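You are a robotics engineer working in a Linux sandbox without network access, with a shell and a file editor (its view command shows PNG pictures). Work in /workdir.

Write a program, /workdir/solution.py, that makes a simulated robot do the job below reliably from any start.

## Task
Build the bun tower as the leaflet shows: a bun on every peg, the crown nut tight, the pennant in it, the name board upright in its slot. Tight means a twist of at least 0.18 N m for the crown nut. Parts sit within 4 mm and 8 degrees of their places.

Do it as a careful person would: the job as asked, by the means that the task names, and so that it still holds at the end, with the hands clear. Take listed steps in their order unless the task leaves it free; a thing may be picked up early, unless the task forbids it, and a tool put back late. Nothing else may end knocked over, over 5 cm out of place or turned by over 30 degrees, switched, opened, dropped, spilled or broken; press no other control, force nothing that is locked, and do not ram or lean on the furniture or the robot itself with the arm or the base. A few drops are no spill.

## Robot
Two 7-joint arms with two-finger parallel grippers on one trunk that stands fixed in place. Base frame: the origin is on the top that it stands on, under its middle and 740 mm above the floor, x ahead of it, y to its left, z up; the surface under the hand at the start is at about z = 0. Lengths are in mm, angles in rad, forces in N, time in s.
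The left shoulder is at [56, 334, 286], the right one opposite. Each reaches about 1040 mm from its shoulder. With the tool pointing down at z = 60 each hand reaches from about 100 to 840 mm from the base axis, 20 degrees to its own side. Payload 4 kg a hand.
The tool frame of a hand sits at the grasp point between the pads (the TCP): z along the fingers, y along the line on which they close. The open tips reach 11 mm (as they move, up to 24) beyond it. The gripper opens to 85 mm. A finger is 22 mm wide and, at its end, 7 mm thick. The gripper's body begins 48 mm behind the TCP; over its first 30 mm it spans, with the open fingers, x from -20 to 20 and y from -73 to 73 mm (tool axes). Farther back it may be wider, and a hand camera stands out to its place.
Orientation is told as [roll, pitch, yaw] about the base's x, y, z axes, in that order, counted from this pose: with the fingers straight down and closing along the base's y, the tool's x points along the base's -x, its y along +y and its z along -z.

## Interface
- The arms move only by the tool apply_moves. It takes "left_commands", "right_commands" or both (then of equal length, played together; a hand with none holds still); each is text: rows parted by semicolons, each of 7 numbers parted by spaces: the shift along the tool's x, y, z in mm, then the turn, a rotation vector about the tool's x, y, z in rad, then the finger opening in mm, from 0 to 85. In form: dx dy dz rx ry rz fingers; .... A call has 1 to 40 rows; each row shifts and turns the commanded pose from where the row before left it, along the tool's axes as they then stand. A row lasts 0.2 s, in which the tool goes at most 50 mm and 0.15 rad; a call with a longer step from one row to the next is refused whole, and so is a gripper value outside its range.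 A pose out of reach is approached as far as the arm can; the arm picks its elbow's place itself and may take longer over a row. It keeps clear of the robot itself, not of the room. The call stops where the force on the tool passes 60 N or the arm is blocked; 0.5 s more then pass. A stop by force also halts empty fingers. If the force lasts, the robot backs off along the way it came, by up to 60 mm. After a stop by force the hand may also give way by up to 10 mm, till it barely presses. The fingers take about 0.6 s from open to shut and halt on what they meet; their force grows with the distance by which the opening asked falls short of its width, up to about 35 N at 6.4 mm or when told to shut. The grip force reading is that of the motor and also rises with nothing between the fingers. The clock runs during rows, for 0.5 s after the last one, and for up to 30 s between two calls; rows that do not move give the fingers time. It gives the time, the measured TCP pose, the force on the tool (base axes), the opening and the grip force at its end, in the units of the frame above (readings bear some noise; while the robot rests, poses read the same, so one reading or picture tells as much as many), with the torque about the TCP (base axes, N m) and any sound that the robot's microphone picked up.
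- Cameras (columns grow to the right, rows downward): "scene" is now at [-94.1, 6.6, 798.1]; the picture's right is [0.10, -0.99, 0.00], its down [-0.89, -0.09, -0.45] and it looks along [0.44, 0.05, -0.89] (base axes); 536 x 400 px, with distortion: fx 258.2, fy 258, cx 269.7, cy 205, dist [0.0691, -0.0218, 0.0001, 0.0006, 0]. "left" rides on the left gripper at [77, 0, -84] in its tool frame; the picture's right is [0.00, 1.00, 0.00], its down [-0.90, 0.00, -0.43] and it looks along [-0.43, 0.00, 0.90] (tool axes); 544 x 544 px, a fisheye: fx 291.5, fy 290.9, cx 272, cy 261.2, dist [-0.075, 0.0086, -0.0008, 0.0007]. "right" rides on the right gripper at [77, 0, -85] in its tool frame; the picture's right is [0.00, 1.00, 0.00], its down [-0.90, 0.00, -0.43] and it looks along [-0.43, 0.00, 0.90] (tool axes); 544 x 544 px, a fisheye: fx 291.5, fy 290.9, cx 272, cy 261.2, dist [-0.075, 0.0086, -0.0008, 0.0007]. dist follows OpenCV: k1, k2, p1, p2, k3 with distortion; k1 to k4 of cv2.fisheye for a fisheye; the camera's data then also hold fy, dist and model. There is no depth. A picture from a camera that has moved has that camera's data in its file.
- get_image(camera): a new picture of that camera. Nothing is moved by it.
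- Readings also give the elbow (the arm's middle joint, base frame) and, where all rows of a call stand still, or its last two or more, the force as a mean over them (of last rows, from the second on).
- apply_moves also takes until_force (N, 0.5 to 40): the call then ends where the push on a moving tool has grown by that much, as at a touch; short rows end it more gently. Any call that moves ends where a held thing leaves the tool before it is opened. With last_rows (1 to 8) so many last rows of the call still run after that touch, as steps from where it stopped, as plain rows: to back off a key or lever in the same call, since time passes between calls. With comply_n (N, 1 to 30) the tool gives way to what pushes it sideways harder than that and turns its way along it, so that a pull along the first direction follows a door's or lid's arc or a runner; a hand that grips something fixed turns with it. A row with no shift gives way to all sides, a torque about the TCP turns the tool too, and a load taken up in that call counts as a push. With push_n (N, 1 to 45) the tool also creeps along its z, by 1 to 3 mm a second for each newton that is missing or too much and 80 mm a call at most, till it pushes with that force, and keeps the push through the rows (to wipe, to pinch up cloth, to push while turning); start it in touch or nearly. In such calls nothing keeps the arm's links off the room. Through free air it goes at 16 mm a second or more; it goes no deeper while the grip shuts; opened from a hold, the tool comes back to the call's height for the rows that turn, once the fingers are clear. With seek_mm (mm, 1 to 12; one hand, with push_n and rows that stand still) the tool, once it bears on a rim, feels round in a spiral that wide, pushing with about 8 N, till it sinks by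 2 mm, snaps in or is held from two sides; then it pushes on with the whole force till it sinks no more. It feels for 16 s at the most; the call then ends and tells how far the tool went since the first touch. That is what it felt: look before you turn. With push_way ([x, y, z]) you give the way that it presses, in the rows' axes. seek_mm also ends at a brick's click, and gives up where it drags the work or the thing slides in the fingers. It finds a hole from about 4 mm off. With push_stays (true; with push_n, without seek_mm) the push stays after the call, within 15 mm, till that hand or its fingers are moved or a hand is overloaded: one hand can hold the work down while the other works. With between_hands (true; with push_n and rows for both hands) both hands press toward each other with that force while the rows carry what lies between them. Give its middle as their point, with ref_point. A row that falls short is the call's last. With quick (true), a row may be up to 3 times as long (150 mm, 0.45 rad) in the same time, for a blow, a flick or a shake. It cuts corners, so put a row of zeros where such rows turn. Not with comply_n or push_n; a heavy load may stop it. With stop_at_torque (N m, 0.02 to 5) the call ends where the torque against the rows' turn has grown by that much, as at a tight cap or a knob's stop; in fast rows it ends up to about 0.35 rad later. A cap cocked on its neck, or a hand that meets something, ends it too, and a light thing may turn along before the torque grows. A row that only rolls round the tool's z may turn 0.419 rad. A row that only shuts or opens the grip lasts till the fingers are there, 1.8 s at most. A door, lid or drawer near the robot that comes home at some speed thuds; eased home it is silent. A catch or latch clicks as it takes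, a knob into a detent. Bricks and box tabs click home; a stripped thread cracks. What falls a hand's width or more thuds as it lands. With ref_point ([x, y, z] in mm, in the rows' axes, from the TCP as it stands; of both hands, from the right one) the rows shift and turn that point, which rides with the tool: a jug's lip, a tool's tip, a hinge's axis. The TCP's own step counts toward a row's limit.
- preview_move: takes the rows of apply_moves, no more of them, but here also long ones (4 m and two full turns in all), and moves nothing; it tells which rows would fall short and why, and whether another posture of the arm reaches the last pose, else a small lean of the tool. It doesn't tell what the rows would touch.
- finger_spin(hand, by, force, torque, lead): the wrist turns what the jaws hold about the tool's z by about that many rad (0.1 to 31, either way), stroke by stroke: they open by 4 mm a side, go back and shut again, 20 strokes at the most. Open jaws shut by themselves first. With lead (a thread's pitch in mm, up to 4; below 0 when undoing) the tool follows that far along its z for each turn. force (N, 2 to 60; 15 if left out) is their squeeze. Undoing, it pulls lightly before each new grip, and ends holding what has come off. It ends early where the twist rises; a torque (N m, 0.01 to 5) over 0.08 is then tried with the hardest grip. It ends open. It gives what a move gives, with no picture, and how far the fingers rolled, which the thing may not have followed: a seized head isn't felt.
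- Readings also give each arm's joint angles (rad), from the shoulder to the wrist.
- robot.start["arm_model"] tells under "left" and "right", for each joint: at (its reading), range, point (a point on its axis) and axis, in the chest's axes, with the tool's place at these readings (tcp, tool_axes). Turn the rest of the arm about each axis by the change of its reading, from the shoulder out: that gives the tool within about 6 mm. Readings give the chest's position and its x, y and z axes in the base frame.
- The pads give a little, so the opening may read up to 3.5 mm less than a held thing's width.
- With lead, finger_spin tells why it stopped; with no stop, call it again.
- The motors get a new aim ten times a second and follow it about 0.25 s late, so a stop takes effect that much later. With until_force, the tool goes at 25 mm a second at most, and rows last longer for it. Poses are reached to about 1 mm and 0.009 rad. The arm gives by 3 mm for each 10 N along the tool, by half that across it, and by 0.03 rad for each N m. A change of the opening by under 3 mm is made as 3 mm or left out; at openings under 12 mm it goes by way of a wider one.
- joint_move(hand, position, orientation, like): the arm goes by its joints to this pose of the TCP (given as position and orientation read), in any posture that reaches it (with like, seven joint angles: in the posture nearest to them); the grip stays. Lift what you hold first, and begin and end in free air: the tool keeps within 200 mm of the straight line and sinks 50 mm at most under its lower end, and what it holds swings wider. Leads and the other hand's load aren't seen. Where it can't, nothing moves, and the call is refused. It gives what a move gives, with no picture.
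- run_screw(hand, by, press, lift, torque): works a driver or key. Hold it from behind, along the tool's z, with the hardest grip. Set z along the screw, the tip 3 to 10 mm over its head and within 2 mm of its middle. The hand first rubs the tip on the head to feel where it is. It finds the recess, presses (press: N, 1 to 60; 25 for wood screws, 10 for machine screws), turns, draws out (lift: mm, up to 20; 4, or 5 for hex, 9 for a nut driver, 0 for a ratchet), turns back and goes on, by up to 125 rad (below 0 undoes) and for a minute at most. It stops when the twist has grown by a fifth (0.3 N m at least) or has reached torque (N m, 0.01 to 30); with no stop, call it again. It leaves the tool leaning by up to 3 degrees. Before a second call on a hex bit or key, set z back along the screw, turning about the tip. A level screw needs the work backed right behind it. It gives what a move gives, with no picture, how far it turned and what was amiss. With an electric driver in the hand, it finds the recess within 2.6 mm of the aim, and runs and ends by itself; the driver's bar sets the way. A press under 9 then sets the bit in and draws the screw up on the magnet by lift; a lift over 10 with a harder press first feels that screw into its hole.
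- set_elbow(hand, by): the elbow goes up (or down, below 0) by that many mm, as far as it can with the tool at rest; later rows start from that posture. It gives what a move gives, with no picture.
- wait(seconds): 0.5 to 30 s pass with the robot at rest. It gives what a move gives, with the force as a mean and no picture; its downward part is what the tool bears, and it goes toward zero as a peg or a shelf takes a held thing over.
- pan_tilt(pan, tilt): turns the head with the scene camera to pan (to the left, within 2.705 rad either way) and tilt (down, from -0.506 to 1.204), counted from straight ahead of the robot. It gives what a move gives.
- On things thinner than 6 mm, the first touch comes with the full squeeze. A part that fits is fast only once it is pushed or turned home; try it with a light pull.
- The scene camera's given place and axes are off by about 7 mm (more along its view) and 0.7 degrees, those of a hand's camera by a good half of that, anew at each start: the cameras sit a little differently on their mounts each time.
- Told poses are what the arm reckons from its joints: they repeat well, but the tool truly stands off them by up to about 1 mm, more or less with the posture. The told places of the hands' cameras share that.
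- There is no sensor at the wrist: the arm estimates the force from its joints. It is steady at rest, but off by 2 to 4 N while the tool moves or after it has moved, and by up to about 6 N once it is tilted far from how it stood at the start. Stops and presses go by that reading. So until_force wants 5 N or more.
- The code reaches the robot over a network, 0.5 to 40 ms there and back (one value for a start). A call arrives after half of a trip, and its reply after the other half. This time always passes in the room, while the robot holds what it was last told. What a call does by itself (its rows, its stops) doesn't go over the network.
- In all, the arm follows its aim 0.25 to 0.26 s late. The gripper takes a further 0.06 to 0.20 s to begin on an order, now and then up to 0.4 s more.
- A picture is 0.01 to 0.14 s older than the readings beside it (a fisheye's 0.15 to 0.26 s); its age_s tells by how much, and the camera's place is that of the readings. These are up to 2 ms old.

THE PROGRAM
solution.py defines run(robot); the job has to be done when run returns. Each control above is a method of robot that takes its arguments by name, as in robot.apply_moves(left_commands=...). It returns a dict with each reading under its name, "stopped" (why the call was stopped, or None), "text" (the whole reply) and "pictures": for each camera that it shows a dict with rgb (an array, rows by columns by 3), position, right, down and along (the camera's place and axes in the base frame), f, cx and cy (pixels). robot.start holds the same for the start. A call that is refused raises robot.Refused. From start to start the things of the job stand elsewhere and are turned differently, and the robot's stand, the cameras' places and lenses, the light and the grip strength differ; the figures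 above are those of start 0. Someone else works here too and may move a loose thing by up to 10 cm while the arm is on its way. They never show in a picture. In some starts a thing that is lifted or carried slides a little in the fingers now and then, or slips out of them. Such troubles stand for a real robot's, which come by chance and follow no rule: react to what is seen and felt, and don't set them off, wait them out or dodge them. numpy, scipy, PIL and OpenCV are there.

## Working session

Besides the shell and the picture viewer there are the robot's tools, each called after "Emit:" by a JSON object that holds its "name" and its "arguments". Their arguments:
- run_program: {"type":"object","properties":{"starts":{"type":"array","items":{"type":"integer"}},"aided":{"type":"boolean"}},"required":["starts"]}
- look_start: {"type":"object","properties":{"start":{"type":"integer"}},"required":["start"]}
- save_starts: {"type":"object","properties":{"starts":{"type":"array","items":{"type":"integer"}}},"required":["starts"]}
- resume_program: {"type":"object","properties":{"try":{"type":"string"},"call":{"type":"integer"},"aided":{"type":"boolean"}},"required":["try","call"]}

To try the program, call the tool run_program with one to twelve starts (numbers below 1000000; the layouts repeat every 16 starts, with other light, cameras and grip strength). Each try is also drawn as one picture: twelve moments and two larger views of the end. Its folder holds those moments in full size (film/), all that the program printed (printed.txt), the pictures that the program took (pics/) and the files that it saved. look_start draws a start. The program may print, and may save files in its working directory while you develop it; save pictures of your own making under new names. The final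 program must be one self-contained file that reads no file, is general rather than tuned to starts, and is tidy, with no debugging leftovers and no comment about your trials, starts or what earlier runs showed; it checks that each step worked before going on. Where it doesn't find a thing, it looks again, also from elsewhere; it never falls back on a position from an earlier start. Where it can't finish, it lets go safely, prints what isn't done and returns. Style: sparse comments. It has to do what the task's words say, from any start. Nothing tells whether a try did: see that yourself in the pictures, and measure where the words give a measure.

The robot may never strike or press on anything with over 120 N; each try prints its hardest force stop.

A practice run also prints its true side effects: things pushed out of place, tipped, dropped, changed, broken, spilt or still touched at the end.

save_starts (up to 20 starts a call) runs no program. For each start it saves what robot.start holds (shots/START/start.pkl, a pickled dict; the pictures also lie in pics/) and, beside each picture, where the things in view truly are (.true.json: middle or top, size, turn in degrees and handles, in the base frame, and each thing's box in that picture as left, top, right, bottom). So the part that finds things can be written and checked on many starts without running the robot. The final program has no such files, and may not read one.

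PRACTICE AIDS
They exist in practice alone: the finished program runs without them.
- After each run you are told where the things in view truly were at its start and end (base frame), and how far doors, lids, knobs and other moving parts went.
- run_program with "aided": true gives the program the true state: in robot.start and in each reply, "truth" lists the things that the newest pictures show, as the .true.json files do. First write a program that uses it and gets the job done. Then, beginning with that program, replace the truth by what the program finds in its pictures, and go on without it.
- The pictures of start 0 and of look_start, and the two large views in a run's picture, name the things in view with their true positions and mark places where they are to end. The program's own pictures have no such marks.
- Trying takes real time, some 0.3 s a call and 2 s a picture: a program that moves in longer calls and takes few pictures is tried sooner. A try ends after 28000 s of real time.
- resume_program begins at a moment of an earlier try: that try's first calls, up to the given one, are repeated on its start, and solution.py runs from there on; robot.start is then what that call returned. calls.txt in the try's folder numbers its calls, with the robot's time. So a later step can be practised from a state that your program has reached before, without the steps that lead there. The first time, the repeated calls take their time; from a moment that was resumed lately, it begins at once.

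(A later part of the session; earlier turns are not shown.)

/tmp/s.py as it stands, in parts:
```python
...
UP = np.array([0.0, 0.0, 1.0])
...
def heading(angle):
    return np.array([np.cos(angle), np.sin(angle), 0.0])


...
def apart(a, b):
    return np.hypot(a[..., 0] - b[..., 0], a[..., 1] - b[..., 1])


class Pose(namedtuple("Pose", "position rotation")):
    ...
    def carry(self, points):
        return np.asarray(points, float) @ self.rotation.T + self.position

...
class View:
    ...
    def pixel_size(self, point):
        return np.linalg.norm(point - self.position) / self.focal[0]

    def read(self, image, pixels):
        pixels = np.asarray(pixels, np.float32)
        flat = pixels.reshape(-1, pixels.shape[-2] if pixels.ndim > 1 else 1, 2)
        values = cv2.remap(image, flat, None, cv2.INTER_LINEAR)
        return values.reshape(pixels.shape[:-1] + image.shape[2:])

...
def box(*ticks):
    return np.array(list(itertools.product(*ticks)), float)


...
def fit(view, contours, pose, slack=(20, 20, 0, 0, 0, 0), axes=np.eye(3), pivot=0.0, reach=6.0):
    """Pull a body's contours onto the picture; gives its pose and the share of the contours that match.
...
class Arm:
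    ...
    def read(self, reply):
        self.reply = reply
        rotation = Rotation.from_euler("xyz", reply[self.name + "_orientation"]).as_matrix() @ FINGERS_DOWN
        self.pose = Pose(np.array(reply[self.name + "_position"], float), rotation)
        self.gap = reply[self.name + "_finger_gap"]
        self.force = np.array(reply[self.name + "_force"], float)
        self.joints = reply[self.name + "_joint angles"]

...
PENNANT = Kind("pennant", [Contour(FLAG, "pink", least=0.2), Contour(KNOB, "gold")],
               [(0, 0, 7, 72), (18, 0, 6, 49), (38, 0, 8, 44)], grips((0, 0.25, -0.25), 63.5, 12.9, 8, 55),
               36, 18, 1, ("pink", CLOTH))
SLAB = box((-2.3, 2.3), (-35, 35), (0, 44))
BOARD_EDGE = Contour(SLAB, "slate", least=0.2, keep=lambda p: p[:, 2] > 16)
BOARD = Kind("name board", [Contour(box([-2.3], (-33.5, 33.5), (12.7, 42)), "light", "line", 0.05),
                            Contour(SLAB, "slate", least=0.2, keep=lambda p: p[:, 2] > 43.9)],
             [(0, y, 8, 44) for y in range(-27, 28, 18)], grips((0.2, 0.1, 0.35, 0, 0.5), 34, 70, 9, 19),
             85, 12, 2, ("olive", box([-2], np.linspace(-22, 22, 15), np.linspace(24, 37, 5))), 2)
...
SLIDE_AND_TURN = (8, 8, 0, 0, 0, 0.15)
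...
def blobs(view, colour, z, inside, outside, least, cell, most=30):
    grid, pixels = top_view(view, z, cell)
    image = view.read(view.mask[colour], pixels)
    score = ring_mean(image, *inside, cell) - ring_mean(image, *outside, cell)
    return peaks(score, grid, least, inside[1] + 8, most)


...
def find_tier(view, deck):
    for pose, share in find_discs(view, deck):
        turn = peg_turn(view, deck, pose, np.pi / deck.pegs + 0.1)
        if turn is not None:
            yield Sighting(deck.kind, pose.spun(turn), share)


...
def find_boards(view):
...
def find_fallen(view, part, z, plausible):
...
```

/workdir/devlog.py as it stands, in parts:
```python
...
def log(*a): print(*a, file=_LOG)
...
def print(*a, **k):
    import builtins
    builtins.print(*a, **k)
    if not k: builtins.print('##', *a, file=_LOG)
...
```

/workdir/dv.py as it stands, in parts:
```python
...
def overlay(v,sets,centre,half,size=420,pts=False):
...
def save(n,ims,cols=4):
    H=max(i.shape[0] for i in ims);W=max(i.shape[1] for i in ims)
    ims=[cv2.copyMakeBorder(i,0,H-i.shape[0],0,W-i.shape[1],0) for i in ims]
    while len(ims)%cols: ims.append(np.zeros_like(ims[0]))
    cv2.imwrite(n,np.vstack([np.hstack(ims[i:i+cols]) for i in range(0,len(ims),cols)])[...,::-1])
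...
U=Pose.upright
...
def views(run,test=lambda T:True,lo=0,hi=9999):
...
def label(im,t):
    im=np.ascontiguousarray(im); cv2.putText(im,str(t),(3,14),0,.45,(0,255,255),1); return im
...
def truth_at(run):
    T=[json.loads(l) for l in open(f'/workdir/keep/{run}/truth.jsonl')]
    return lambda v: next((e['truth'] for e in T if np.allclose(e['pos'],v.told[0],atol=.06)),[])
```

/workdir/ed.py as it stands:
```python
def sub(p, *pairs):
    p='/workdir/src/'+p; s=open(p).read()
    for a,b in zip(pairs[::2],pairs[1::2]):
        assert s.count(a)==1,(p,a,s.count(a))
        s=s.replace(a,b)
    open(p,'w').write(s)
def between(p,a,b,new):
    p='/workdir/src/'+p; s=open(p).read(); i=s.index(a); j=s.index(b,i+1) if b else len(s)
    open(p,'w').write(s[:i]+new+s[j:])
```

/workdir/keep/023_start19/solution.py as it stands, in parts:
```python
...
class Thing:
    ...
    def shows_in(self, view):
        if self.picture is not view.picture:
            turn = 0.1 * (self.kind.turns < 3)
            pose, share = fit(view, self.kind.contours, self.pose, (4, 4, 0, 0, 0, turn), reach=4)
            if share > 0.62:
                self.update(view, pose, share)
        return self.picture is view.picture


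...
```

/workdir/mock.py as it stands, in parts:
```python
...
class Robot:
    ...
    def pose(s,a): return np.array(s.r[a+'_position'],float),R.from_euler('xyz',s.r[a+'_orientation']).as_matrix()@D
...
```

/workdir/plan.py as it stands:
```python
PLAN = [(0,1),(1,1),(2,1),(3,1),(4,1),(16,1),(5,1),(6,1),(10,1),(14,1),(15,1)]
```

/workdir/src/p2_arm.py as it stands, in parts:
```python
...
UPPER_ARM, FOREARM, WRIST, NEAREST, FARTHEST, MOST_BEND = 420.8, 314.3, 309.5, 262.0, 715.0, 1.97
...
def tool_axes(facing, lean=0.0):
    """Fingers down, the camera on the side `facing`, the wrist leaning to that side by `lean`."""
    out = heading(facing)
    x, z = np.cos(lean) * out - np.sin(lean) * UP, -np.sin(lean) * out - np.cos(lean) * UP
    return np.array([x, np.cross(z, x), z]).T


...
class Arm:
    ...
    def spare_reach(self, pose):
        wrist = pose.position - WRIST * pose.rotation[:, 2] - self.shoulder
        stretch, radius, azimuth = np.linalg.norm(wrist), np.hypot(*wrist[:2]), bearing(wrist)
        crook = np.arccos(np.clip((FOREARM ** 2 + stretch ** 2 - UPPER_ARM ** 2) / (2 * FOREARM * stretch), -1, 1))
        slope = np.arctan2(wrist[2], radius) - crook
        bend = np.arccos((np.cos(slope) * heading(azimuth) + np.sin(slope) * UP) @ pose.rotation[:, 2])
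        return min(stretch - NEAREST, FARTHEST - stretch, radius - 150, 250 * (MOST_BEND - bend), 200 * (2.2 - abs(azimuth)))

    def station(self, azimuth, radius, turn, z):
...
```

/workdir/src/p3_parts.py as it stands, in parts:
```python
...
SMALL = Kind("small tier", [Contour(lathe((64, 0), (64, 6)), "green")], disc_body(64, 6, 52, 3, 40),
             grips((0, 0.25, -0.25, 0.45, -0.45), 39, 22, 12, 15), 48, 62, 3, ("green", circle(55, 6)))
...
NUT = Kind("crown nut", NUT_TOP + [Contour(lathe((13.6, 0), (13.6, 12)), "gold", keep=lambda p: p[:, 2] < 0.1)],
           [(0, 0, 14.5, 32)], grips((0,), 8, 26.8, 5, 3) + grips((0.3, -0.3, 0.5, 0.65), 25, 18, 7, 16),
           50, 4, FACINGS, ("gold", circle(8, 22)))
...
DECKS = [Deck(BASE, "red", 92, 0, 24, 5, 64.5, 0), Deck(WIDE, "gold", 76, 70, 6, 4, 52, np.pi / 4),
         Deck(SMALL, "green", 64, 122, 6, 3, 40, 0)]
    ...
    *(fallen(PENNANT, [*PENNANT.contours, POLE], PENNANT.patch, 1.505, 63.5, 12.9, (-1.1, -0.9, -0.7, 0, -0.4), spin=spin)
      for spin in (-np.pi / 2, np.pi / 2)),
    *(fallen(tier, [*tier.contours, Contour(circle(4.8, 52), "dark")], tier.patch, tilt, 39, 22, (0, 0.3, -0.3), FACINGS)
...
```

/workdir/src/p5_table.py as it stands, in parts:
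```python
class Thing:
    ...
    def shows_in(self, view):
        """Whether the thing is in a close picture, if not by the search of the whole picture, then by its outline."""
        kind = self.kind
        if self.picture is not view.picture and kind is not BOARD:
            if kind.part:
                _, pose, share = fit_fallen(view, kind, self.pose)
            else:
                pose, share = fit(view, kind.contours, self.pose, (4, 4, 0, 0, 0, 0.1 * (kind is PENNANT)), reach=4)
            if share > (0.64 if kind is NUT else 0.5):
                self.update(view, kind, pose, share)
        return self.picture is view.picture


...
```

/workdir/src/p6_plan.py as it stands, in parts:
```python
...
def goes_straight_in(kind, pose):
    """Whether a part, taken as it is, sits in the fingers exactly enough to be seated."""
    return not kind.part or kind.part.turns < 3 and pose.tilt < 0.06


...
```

```bash
cd /workdir && sed -n 1,200p dv.py | head -60; head -5 runs/025_start19/calls.txt | cut -c1-200; ls runs/025_start19/pics | head -8
```

```text
import glob,json,pickle,os
for f in sorted(glob.glob('/workdir/src/p[0-8]_*.py')): exec(compile(open(f).read(),f,'exec'),globals())
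def pic(f):
    f=f[:-4] if f.endswith('.png') else f
    d=json.load(open(f+'.json')); d['rgb']=cv2.imread(f+'.png')[...,::-1].copy(); return d
def V(f,mount=np.zeros(6)):
    d=pic(f); v=View(d,np.array(mount,float)); v.rgb=d['rgb']; return v
M0=np.array([6.38,3.58,4.28,-6.65,0.82,1.71]); MOLD=np.array([6.19,2.71,4.37,-6.25,-0.06,0.91])
def overlay(v,sets,centre,half,size=420,pts=False):
    c=v.project(centre); r=max(half/v.pixel_size(centre),8); s=size/(2*r)
    A=np.array([[-s,0,size/2+s*c[0]],[0,-s,size/2+s*c[1]]])
    im=cv2.warpAffine(v.rgb,A,(size,size),flags=cv2.INTER_CUBIC)
    for P,pose in sets:
        if pts: q=P
        else: q=outline(v,P,pose)[0]
        for u in v.project(pose.carry(q)):
            u=A@[*u,1]
            if np.all(abs(u)<1e4): cv2.circle(im,(int(round(u[0])),int(round(u[1]))),1 if pts else 0,(0,255,255),-1)
    return im
def save(n,ims,cols=4):
    H=max(i.shape[0] for i in ims);W=max(i.shape[1] for i in ims)
    ims=[cv2.copyMakeBorder(i,0,H-i.shape[0],0,W-i.shape[1],0) for i in ims]
    while len(ims)%cols: ims.append(np.zeros_like(ims[0]))
    cv2.imwrite(n,np.vstack([np.hstack(ims[i:i+cols]) for i in range(0,len(ims),cols)])[...,::-1])
I=np.eye(3)
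def unclick(v,centre,half,size,uv):
    c=v.project(centre); r=max(half/v.pixel_size(centre),8); s=size/(2*r)
    return c-(np.array(uv,float)-size/2)/s
def tri(obs):
    A=np.zeros((3,3));b=np.zeros(3)
    for v,u in obs:
        d=v.rays(u); M=I-np.outer(d,d); A+=M; b+=M@v.position
    p=np.linalg.solve(A,b)
    return p,[round(float(np.linalg.norm(np.cross(v.rays(u),p-v.position))),1) for v,u in obs]

U=Pose.upright
np.set_printoptions(precision=1,suppress=True,linewidth=200)
def truth(n):
    T={}
    for c in ('scene','left','right'):
        for t in json.load(open(f'/workdir/shots/{n%16}/pics/000_{c}.true.json'))['things']: T[tuple(t['centre'])]=t
    return list(T.values())
import re
def mounts(run):
    L=open(f'/workdir/{"keep" if os.path.exists("/workdir/keep/"+run) else "runs"}/{run}/log.txt').read()
    return {a:np.array(re.findall(r'look %s \[([^\]]*)\]'%a[0],L)[-1].split(),float) for a in ('left','right')}
def tool(v):
    p,ax=v.told; c=np.array([[0,1,0],[-.9028,0,-.4301],[-.4301,0,.9028]]).T
    R=ax@c.T; return Pose(p-R@np.array([77,0,-84.5]),R)
def views(run,test=lambda T:True,lo=0,hi=9999):
    M=mounts(run)
    for f in sorted(glob.glob(f'/workdir/{"keep" if os.path.exists("/workdir/keep/"+run) else "runs"}/{run}/pics/*t.png')):
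        k=int(f.split('/')[-1].split('_')[0])
        if not lo<=k<=hi: continue
        d=json.load(open(f[:-4]+'.json')); ax=np.array([d[q] for q in ('right','down','along')]).T
        class W: told=(np.array(d['position']),ax)
        T=tool(W)
        if test(T):
            v=V(f,M[f[:-4].split('_')[-1]]); v.k=k; v.T=T; yield v
def note(*a): pass
1 1.8 s apply_moves
2 3.7 s apply_moves
3 10.3 s apply_moves
4 18.6 s apply_moves
5 18.6 s get_image
000_left.json
000_left.png
000_right.json
000_right.png
000_scene.json
000_scene.png
007_left.json
007_left.png
```

```bash
cd /workdir
sed -n 60,100p dv.py; cat > t30.py <<'E'
from dv import *
run='025_start19'
ims=[]
for v in views(run,lambda T:T.position[2]<95,lo=560):
    tr=[t for t in truth_at(run,v) if 'pennant' in t['name']]
    S=list(find_fallen(v,PENNANT,0,lambda p:True))
    print(v.k,v.T.position,[(t['centre'],t.get('yaw',t.get('turn')),t.get('tilt')) for t in tr],[(s.pose.position,round(np.degrees(s.pose.yaw)),round(np.degrees(s.pose.tilt),1),round(s.score,2)) for s in S])
    sets=[(c.points,s.pose) for s in S for c in s.kind.contours]
    ims.append(label(overlay(v,sets,np.array(tr[0]['centre']) if tr else v.T.position,70,380),str(v.k)))
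save('/tmp/m.png',ims[:8])
E
python3 t30.py
```

```text
def note(*a): pass
def label(im,t):
    im=np.ascontiguousarray(im); cv2.putText(im,str(t),(3,14),0,.45,(0,255,255),1); return im
def installs(run):
    """(kind name, peg, planned place, view at the hover, base after, final tool position) per install"""
    L=open(f'/workdir/{"keep" if os.path.exists("/workdir/keep/"+run) else "runs"}/{run}/log.txt').read().split('\n'); lo=0
    vec=lambda l,i=0: np.array(re.findall(r'\[([^\]]*)\]',l)[i].split(),float)
    for i,l in enumerate(L):
        if l.startswith('install'):
            j=next((j for j in range(i,min(i+8,len(L))) if L[j].startswith('in hand')),None)
            if j is None: continue
            at=vec(L[j-1])+vec(L[j-1],1)
            v=next(views(run,lambda T:np.linalg.norm(T.position-at)<7,lo=lo),None)
            t=next((x for x in L[j:j+3] if x.startswith('tower')),None)
            if v is None or t is None: continue
            lo=v.k+1
            m=re.match(r'install (.*) (\S+) \[',l)
            yield m[1],m[2],vec(l),v,U(vec(t),np.radians(vec(t,1)[0])),np.radians(vec(t,1)[1:])
def _rays(self, pixels):
    x = (np.asarray(pixels, float) - self.centre) / self.focal
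    t = d = np.hypot(x[..., 0], x[..., 1]) + 1e-9
    for _ in range(10): t = d / np.polyval(self.poly, t * t)
    off = t if self.fisheye else np.arctan(t)
    return np.concatenate([x * (np.sin(off) / d)[..., None], np.cos(off)[..., None]], -1) @ self.axes.T
def _hit(self, pixels, z):
    rays = self.rays(pixels)
    return self.position + rays * ((z - self.position[2]) / np.minimum(rays[..., 2], -1e-3))[..., None]
View.rays=_rays; View.hit=_hit
def truth_at(run):
    T=[json.loads(l) for l in open(f'/workdir/keep/{run}/truth.jsonl')]
    return lambda v: next((e['truth'] for e in T if np.allclose(e['pos'],v.told[0],atol=.06)),[])Traceback (most recent call last):
  File "/workdir/t30.py", line 5, in <module>
    tr=[t for t in truth_at(run,v) if 'pennant' in t['name']]
                   ~~~~~~~~^^^^^^^
TypeError: truth_at() takes 1 positional argument but 2 were given
```

```bash
cd /workdir && sed -i 's/truth_at(run,v)/truth_at(run)(v)/' t30.py && python3 t30.py
```

```text
561 [ 364.5 -138.9   21.8] [([437.0, -305.0, 43.0], -2.0, 2)] []
576 [ 360.2 -136.    92.9] [([437.0, -305.0, 43.0], -2.0, 2)] []
579 [ 362.2 -134.6   22.8] [([437.0, -305.0, 43.0], -2.0, 2)] []
609 [ 415.  -303.4   88.1] [([438.0, -305.0, 43.0], -2.0, 1)] []
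626 [ 421.1 -303.    84.4] [([439.0, -306.0, 43.0], -4.0, 1)] []
658 [ 446.1 -184.4   88.4] [([463.0, -166.0, 3.0], 63.0, 86)] [(array([ 478.7, -194.3,    0. ]), -26, np.float64(0.0), np.float64(0.81))]
661 [ 473.  -192.2   22.8] [([463.0, -165.0, 3.0], 64.0, 87)] []
677 [389.6  21.8  56.8] [([410.0, 127.0, 3.0], -2.0, 86)] [(array([387.1, 102.3,   0. ]), -92, np.float64(5.8), np.float64(0.77))]
680 [386.7  86.7  23.6] [([411.0, 128.0, 3.0], -2.0, 86)] []
699 [318.4 151.7  56.2] [([278.0, 254.0, 3.0], 29.0, 86)] [(array([270.6, 221.3,   0. ]), -61, np.float64(5.9), np.float64(0.81))]
702 [280.4 206.3  23.3] [([279.0, 256.0, 3.0], 30.0, 86)] []
720 [285.5 134.7  52.2] [([388.0, 108.0, 3.0], -92.0, 86)] [(array([360.7, 130.5,   0. ]), 179, np.float64(5.6), np.float64(0.8))]
723 [344.3 132.3  22.2] [([388.0, 108.0, 3.0], -92.0, 87)] []
```

View /tmp/m.png

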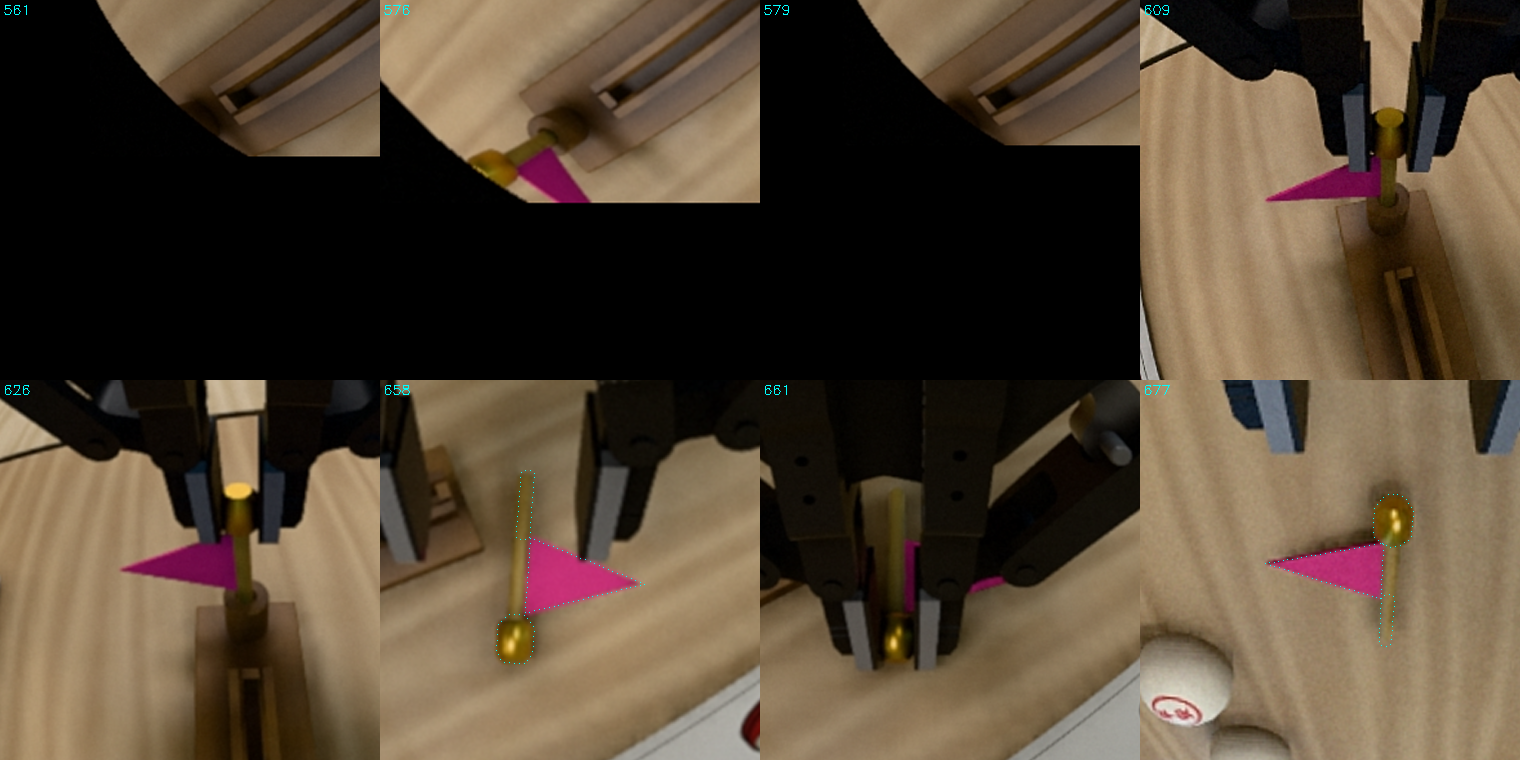

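```bash
cd /workdir && grep -A6 "^  2229 r" runs/025_start19/log.txt | cut -c1-250; echo; grep -A26 "^take name" runs/025_start19/log.txt | grep "^take\|^down\|^##\|look" | cut -c1-150 | head -14; cat > t31.py <<'E'
from dv import *
run='025_start19'
ims=[]
for v in views(run,lambda T:95<T.position[2]<125,lo=215,hi=330):
    tr=[t for t in truth_at(run)(v) if 'name board' in t['name']]
    S=list(find_boards(v))
    print(v.k,v.T.position,[(t['centre'],t.get('yaw',t.get('turn')),t.get('tilt')) for t in tr],[(s.pose.position,round(np.degrees(s.pose.yaw)),round(s.score,2)) for s in S])
    sets=[(c.points,s.pose) for s in S for c in s.kind.contours]
    ims.append(label(overlay(v,sets,v.T.position*(1,1,0.2),80,380),str(v.k)))
ims=ims[:4]
run='025_start24'
for v in list(views(run,lambda T:apart(T.position,np.array([463,-244]))<120,lo=560,hi=600))[:4]:
    ims.append(label(overlay(v,[],np.array([463,-244,7.]),120,380),str(v.k)))
save('/tmp/m.png',ims[:8])
E
python3 t31.py
```

```text
  2229 r [284.4 136.8  56.3] err [ 0.7 -0.3 -2.5] [-1 -6 -6] F [-2.   0.4 -2.5] g 36.4 q -0.6 -1.6 0.5  
  2239 r [ 148.4 -842.4  350. ] err [202.7  50.2  -4.1] [ -64 -116   44] F [-1.5 -0.4  0.1] g 36.4 q -2.1 -2.0 3.1  right hand out of reach, approached as far as the arm can: row 5 (row 5: joint 6, 7 at its end (1 is at the shoulder); short by 24.0 m
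  2246 l [414.1  93.9 210.2] err [-1.  -0.3 -0.6] [2 3 1] F [ 0.6  4.  -2.1] g 85.3 q 0.3 1.5 0.1  
  look l [ -6.1   1.  -14.9  -5.1   3.3  -1.6] pen(362.0,128.3) 5
  2252 l [363.8 194.9 210.2] err [-1.5 -0.5  0. ] [ 1  7 -2] F [-0.6  1.1 -3.6] g 85.3 q 0.7 1.0 -1.3  
  look l [ -6.1   1.  -14.9  -5.1   3.3  -1.6] pen(361.6,128.3) 5
  2260 l [301.6 101.5 210.2] err [-0.9  0.1 -0.3] [-1  2 -5] F [ 0.9  3.4 -2.9] g 85.3 q 0.0 0.9 1.4  

take name board [ 420.1 -235.7    8. ] left 0.5 3.1 15.9 
  look l [ -6.    1.1 -14.8  -4.8   3.1  -1.5] wid(270.2,-304.7) sma(471.7,-399.9) pen(417.9,-303.4) nam(419.2,-235.4) 5
down [ 390. -110.    0.] 
  look l [ -6.    1.1 -14.8  -4.8   3.1  -1.5] nam(390.1,-111.1) 5
take name board [ 390.1 -111.1    0. ] left 0 -2.09 3.5 
  look l [ -6.    1.1 -14.8  -4.8   3.1  -1.5] pen(417.5,-303.0) 5
  look r [ 7.5  1.2 11.3 -4.6 -1.6  4.2] wid(270.2,-304.7) sma(471.7,-399.9) pen(417.5,-303.0) nam(389.0,-112.8) 5
  look r [ 7.5  1.1 11.3 -4.7 -1.6  4.3] wid(270.2,-304.7) 5
  look r [ 7.4  1.1 11.3 -4.8 -1.4  4.3] wid(270.2,-304.7) pen(416.5,-303.4) nam(387.9,-112.3) 5
## name board: it is not where it was
take name board [ 387.9 -112.3    0. ] left 0 -2.09 3.1 
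  look l [ -6.    1.1 -14.8  -4.8   3.1  -1.5] pen(417.8,-303.5) 5
  look r [ 7.4  1.1 11.3 -4.8 -1.5  4.2] wid(270.2,-304.7) sma(471.7,-399.9) pen(417.8,-303.5) nam(388.7,-112.3) 5
  look r [ 7.4  1.1 11.3 -4.8 -1.5  4.3] wid(270.2,-304.7) 5
267 [ 231.  -120.4  114.3] [] []
274 [ 231.  -120.1  115.3] [] []
299 [ 389.4 -231.8  103.7] [] [(array([ 419.2, -235.5,    8. ]), -2, 0.99)]
308 [ 372.7 -139.6   98.9] [] [(array([ 390.2, -111.2,    0. ]), 60, 1.0)]
310 [ 390.1 -109.2  107.4] [] []
321 [ 388.5 -110.4  106.6] [] []
```

View /tmp/m.png

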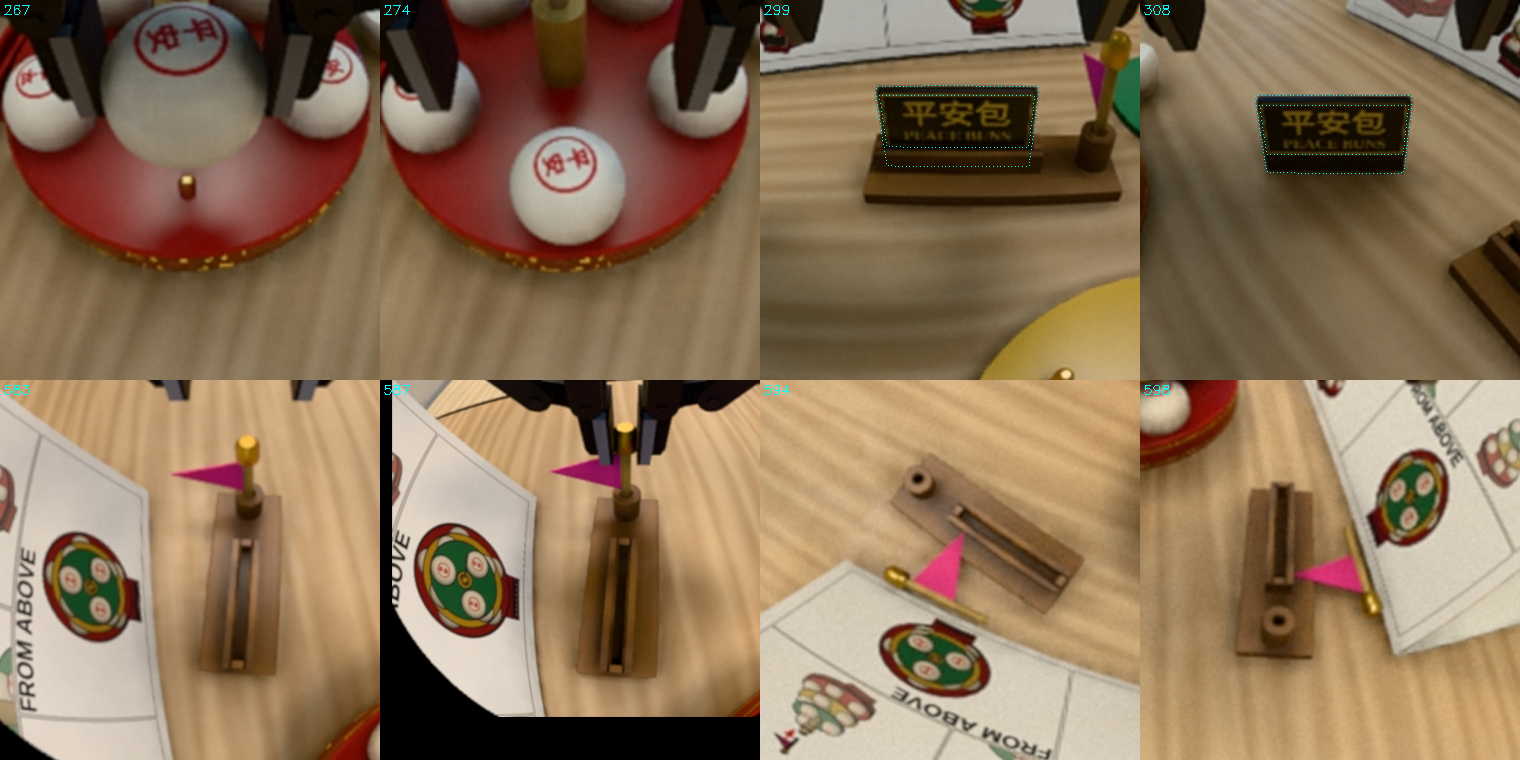

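```bash
cd /workdir && cat > t32.py <<'E'
from dv import *
run='025_start19'
ims=[]
along, up = np.linspace(-31, 31, 7), (24, 32, 40)
face, lettering = box([-2], along, up + (43,)), BOARD.patch[1]
sides = [box([0], [-38.5], up), box([0], [38.5], up), box([3], along, [47])]
probes = [("slate", 3, face), ("olive", 1, lettering[::4])] + [("slate", -1, side) for side in sides]
for v in views(run,lambda T:95<T.position[2]<125,lo=309,hi=330):
    view=v
    print(v.k,blobs(view, "olive", 33, (0, 12), (48, 60), 0.2, 2.5, 8))
    pose,share=fit(v,[BOARD_EDGE],U((390.2,-111.2,0),np.radians(60)),SLIDE_AND_TURN,reach=4)
    contrast = sorted(view.share("slate", pose.carry(face)) - view.share("slate", pose.carry(side)) for side in sides)
    print(pose.position,share,contrast,view.share("olive", pose.carry(lettering)),view.share("gold", pose.carry(lettering)),view.share("wood", pose.carry(box((-9, -14), along, [0]))))
    ims.append(label(overlay(v,[(SLAB,pose)],v.T.position*(1,1,0.2),80,380),str(v.k)))
    v.rgb=np.uint8(np.dstack([v.mask['olive'],v.mask['wood'],v.mask['gold']])*255)
    ims.append(label(overlay(v,[(SLAB,pose)],v.T.position*(1,1,0.2),80,380),str(v.k)))
save('/tmp/m.png',ims[:8])
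E
python3 t32.py
```

```text
310 [array([551.9,  36.8,   0. ]), array([349.4,  21.8,   0. ]), array([351.9,  54.3,   0. ]), array([504.4, -78.2,   0. ]), array([ 371.9, -105.7,    0. ]), array([ 584.4, -268.2,    0. ]), array([314.4, -18.2,   0. ]), array([ 636.9, -265.7,    0. ])]
[ 389.5 -111.5    0. ] 1.0 [np.float32(0.81608886), np.float32(0.81736785), np.float32(0.81736785)] 0.37109375 0.9404167 1.0
321 [array([554.5,  36.3,   0. ]), array([349.5,  36.3,   0. ]), array([349.5,  -3.7,   0. ]), array([ 384.5, -113.7,    0. ]), array([634.5,  81.3,   0. ]), array([492. , -88.7,   0. ]), array([ 592. , -266.2,    0. ]), array([312. , -18.7,   0. ])]
[ 390.  -111.2    0. ] 1.0 [np.float32(0.8640344), np.float32(0.87163204), np.float32(0.87163204)] 0.34360677 0.93109375 1.0
```

View /tmp/m.png

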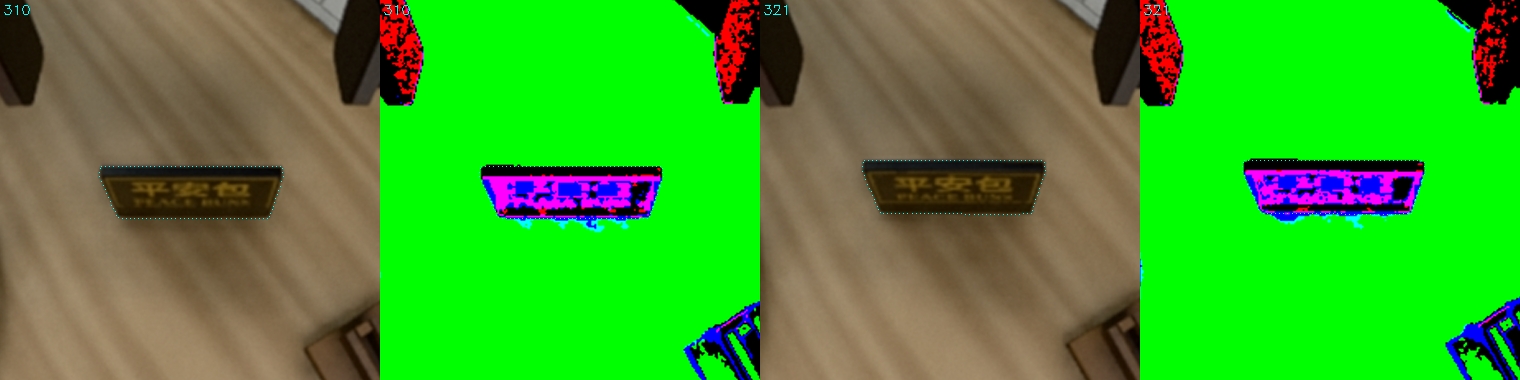

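```bash
cd /workdir && python3 - <<'E'
import glob,re,numpy as np
for d in sorted(glob.glob('keep/*')+glob.glob('runs/019*')):
    try: L=open(d+'/log.txt').read()
    except: continue
    q=np.array(re.findall(r' q (\S+) (\S+) (\S+)',L),float)
    if len(q): print(d.split('/')[1][:3]+d[-2:],q[:,1].min(),(q[:,1]<0.25).sum(),end=' | ')
E
echo; grep -A14 "FALLEN 170" runs/025_start24/log.txt | sed 's/ err \[[^]]*\] \[[^]]*\] F \[[^]]*\]//' | cut -c1-170;  grep -A14 "FALLEN 122" runs/025_start24/log.txt | sed 's/ err \[[^]]*\] \[[^]]*\] F \[[^]]*\]//' | cut -c1-170; grep -A12 "^take name.*FALLEN" runs/025_start24/log.txt | sed 's/ err \[[^]]*\] \[[^]]*\] F \[[^]]*\]//' | cut -c1-170 | tail -13
```

```text
02017 0.2 2 | 02018 0.2 2 | 02020 0.2 2 | 02023 0.2 2 | 02026 0.3 0 | 02028 0.2 4 | 02319 0.2 2 | 02321 0.1 5 | 02324 0.2 4 | 02329 0.2 2 | 02330 0.2 2 | 02417 0.2 2 | 02426 0.3 0 | 02437 0.3 0 | 02438 0.3 0 | 02441 0.1 6 | 02445 0.2 2 | 02519 -2.0 18 | 02524 0.2 3 | 01917 0.8 0 | 01918 0.8 0 | 01919 0.3 0 | 01920 0.2 2 | 01921 0.4 0 | 01923 0.8 0 | 01924 0.2 2 | 01926 0.9 0 | 01927 0.4 0 | 01928 0.2 2 | 01929 0.9 0 | 01930 0.2 2 | 
take bun [376.  -55.8  24.3] right -1.25 1.57 14.6 FALLEN 170
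  886 r [ 377.1 -139.9   74.7] g 62.4 q -0.8 0.5 2.8  
  look r [  3.7  -1.2   3.2 -10.7   3.9   7.7] bun(173.9,71.8) bun(375.9,-56.1) 5
  893 r [377.  -75.   52.6] g 62.4 q -0.9 0.2 2.6  
  894 r [377.  -75.   52.6] g 44.0 q -0.9 0.2 2.6  
  896 r [377.  -75.  112.6] g 44.0 q -1.0 0.2 2.5  
down [360. 130.   0.] lying
  907 r [345.5 130.7  66.5] g 44.0 q 0.2 0.9 -2.6  
  910 r [346.8 130.   26.7] g 44.0 q 0.2 0.9 -2.7  stopped in row 12 (right hand): TOUCH
  912 r [347.6 130.   32.2] g 62.0 q 0.2 0.9 -2.7  
  913 r [287.2 132.4  67.5] g 62.0 q 0.2 1.0 -2.6  
  926 r [ 148.4 -842.4  350. ] g 62.0 q 0.3 1.6 1.1  
  933 l [414.1  93.9 210.2] g 84.8 q -0.4 1.5 -0.2  
  look l [-1.6  2.3 -2.5  0.5  4.3 -1.7] wid(257.9,-253.5) bun(361.9,130.3) 5
  939 l [363.8 194.9 210.2] g 84.8 q -0.0 0.9 -1.4  
take bun [317.9 102.8   0.1] left -1.2 -2.13 0.9 FALLEN 122
  497 l [360.5 172.   53.3] g 62.4 q -0.9 1.1 2.1  
  look l [-1.4  2.3 -2.3  0.8  3.7 -1.2] bun(322.1,108.1) 8
  503 l [325.9 116.3  27.9] g 62.4 q -0.9 0.9 2.1  
  505 l [325.9 116.3  27.9] g 45.2 q -0.9 0.9 2.1  
  506 l [325.9 116.3  87.9] g 45.2 q -1.0 0.9 2.1  
down [210. 100.   0.] 
  516 l [216.4 105.2  55.7] g 45.2 q -0.0 0.8 -0.3  
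  518 l [216.8 105.6  15.8] g 44.8 q -0.0 0.7 -0.2  stopped in row 6 (left hand): TOUCH
  519 l [216.3 105.1  36.1] g 62.0 q -0.0 0.7 -0.2  
  521 l [250.5 126.6  93.2] g 62.0 q 0.0 0.9 -0.4  
  525 l [245.5  45.5 210.2] g 84.8 q -0.3 1.3 -0.1  
  look l [-1.5  2.3 -2.4  0.8  3.7 -1.5] bun(174.5,70.7) 8
  535 l [148.4 842.4 350. ] g 84.8 q 0.4 1.6 1.1  
  545 r [239.1 158.1 210.2] g 85.2 q -0.2 1.6 -0.2  
take name board [480.8 221.3   0. ] right -1.1 -0.01 1.6 FALLEN 89
  1275 l [148.4 842.4 350. ] g 84.8 q 0.4 1.6 1.1  
  1287 r [410.4 221.8  49.4] g 85.2 q 0.7 0.7 -2.2  
  look r [ 3.8 -1.   3.4 -9.9  3.7  7.3] nam(480.3,221.0) 5
  1292 r [472.3 221.1  17.7] g 85.2 q 0.7 0.6 -2.2  
  1294 r [473.4 220.5  17.4] g 70.0 q 0.7 0.6 -2.2  
  1296 r [473.4 220.5  77.4] g 70.0 q 0.7 0.7 -2.1  
install name board None [258.9 -25.2   8. ]
  1304 r [243.8 -25.  114.6] g 70.0 q -0.9 1.0 0.6  
in hand [ 0.  -0.2 -0. ] [ 0.  0. -0.] 0.78
tower True [365.1 -29.    0. ] [-2.1  0.   0. ] [  1.3   0.1 -67. ]
  1306 r [245.  -25.   65.6] g 70.0 q -0.8 1.0 0.4  
  1307 r [245.4 -25.5  63.6] g 70.0 q -0.8 1.0 0.4  
```

```bash
cd /workdir && python3 - <<'E'
from ed import *
sub('p3_parts.py','for spin in (-np.pi / 2, np.pi / 2))','for spin in (-1.47, 1.47))')
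sub('p6_plan.py','pose.tilt < 0.06','pose.tilt < 0.12')
sub('p5_table.py','''        if self.picture is not view.picture and kind is not BOARD:''','''        if self.picture is not view.picture:''',
'''                pose, share = fit(view, kind.contours, self.pose, (4, 4, 0, 0, 0, 0.1 * (kind is PENNANT)), reach=4)
            if share > (0.64 if kind is NUT else 0.5):''','''                contours = [BOARD_EDGE] if kind is BOARD else kind.contours
                pose, share = fit(view, contours, self.pose, (4, 4, 0, 0, 0, 0.1 * (kind.turns < 3)), reach=4)
            if share > (0.64 if kind is NUT else 0.8 if kind is BOARD else 0.5):''')
sub('p2_arm.py','''        bend = np.arccos((np.cos(slope) * heading(azimuth) + np.sin(slope) * UP) @ pose.rotation[:, 2])
        return min(stretch - NEAREST, FARTHEST - stretch, radius - 150, 250 * (MOST_BEND - bend), 200 * (2.2 - abs(azimuth)))
''','''        back, aside, along = pose.rotation[:, 2] @ tool_axes(azimuth, -np.pi / 2 - slope)
        bend = min(MOST_BEND - np.arccos(np.clip(along, -1, 1)), abs(aside) - back)
        return min(stretch - NEAREST, FARTHEST - stretch, radius - 150, 250 * bend, 200 * (2.2 - abs(azimuth)))
''')
E
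cat > t33.py <<'E'
from dv import *
az,sl=0.7,-1.0
print(tool_axes(az,-np.pi/2-sl)[:,2]-(np.cos(sl)*heading(az)+np.sin(sl)*UP), -UP@tool_axes(az,-np.pi/2-sl))
for run,lo,hi in (('025_start19',440,520),('023_start19',0,999),('023_start21',0,999),('023_start24',0,999),('023_start30',0,999)):
    ta=truth_at(run); out=[]
    for v in views(run,lambda T:T.position[2]>120,lo=lo,hi=hi):
        tr=[t for t in ta(v) if 'small' in t['name']]
        if not tr or v.pixel_size(np.array(tr[0]['centre']))>1.4 or tr[0]['centre'][2]>60: continue
        if run<'025' and not tr[0].get('tilt'): continue
        S=list(find_fallen(v,SMALL,0,lambda p:True)); F=list(find_tier(v,DECKS[2]))
        if S or F: out.append(f"{v.k}:{tr[0].get('tilt')} "+' '.join(f'F{np.degrees((s.pose@s.kind.lie).tilt):.0f}/{s.score:.2f}' for s in S)+' '+' '.join(f'U{s.score:.2f}' for s in F))
    print(run,' | '.join(out))
E
python3 t33.py
```

```text
[-0. -0.  0.] [-0.5  0.   0.8]
025_start19 460:0  U1.00 | 469:0 F1/0.63  | 471:0 F7/0.71  | 473:0 F1/0.79  | 478:0 F1/0.81  | 489:10 F10/1.00 U0.61 | 491:10  U0.49 | 493:10 F10/0.87  | 496:10 F10/0.99  | 507:0  U0.96 | 509:0  U0.95 | 511:0  U1.00
023_start19 303:18 F17/0.86 U0.47 | 305:18 F19/0.92  | 308:18 F17/0.78 
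023_start21 285:6 F6/0.85 U0.49 | 287:6  U0.47 | 289:6 F7/0.73 U0.52
023_start24 
023_start30 261:16 F16/0.98  | 264:16 F17/0.76  | 266:16 F17/0.64 
```

```bash
cd /workdir && grep -A9 "^take small.*FALLEN 0" runs/025_start19/log.txt | cut -c1-200;  python3 - <<'E'
from dv import *
run='025_start19'; ta=truth_at(run); ims=[]
for v in views(run,lo=473,hi=497):
    tr=[t for t in ta(v) if 'small' in t['name']]
    if v.k in (473,478,489,496): ims.append(label(overlay(v,[],np.array(tr[0]['centre']),170,380),v.k))
save('/tmp/m.png',ims)
E
```

```text
take small tier [ 396.3 -208.1    2.7] left 0 -0.93 0.3 FALLEN 0
  1378 r [ 148.4 -842.4  350. ] err [-5.1  1.4 -0.3] [ 4  1 -9] F [-0.1 -0.9 -0.8] g 85.3 q 0.9 1.7 1.3  
  1389 l [ 413.2 -205.4  143.2] err [ 1.1 -0.2 -1.4] [2 1 3] F [-0.2  2.2 -2.2] g 48.1 q -0.1 1.3 -0.1  
  look l [ -6.    1.  -14.8  -4.8   3.1  -1.5] pen(417.3,-303.4) cro(280.0,-450.6) sma(402.5,-219.8) 5
  1393 l [ 412.9 -207.4   73.2] err [ 0.4  0.1 -0.4] [0 0 3] F [-0.4  2.5  1. ] g 48.1 q -0.1 1.2 -0.1  
  1394 l [ 412.9 -207.4   73.2] err [ 0.4 -0.  -0.1] [0 0 3] F [-0.7  2.6  1. ] g 20.3 q -0.1 1.2 -0.1  
  1396 l [ 412.9 -207.4  133.2] err [-0.1 -0.1  0. ] [-1  2  3] F [-0.6  1.8 -3.8] g 20.3 q -0.1 1.3 -0.1  
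down [ 390. -140.    0.] 
  1398 l [ 389.6 -140.    91.3] err [ 0.4 -0.4 -0. ] [ 1 -2 -2] F [-0.5  2.  -2.5] g 20.3 q -0.1 1.0 -0.2  
  1400 l [ 389.6 -140.    52.3] err [ 0.6 -0.9 19.2] [ 1 -3 -2] F [-1.5  1.5 -2.6] g 20.3 q -0.0 0.9 -0.2  stopped in row 6 (left hand): TOUCH
```

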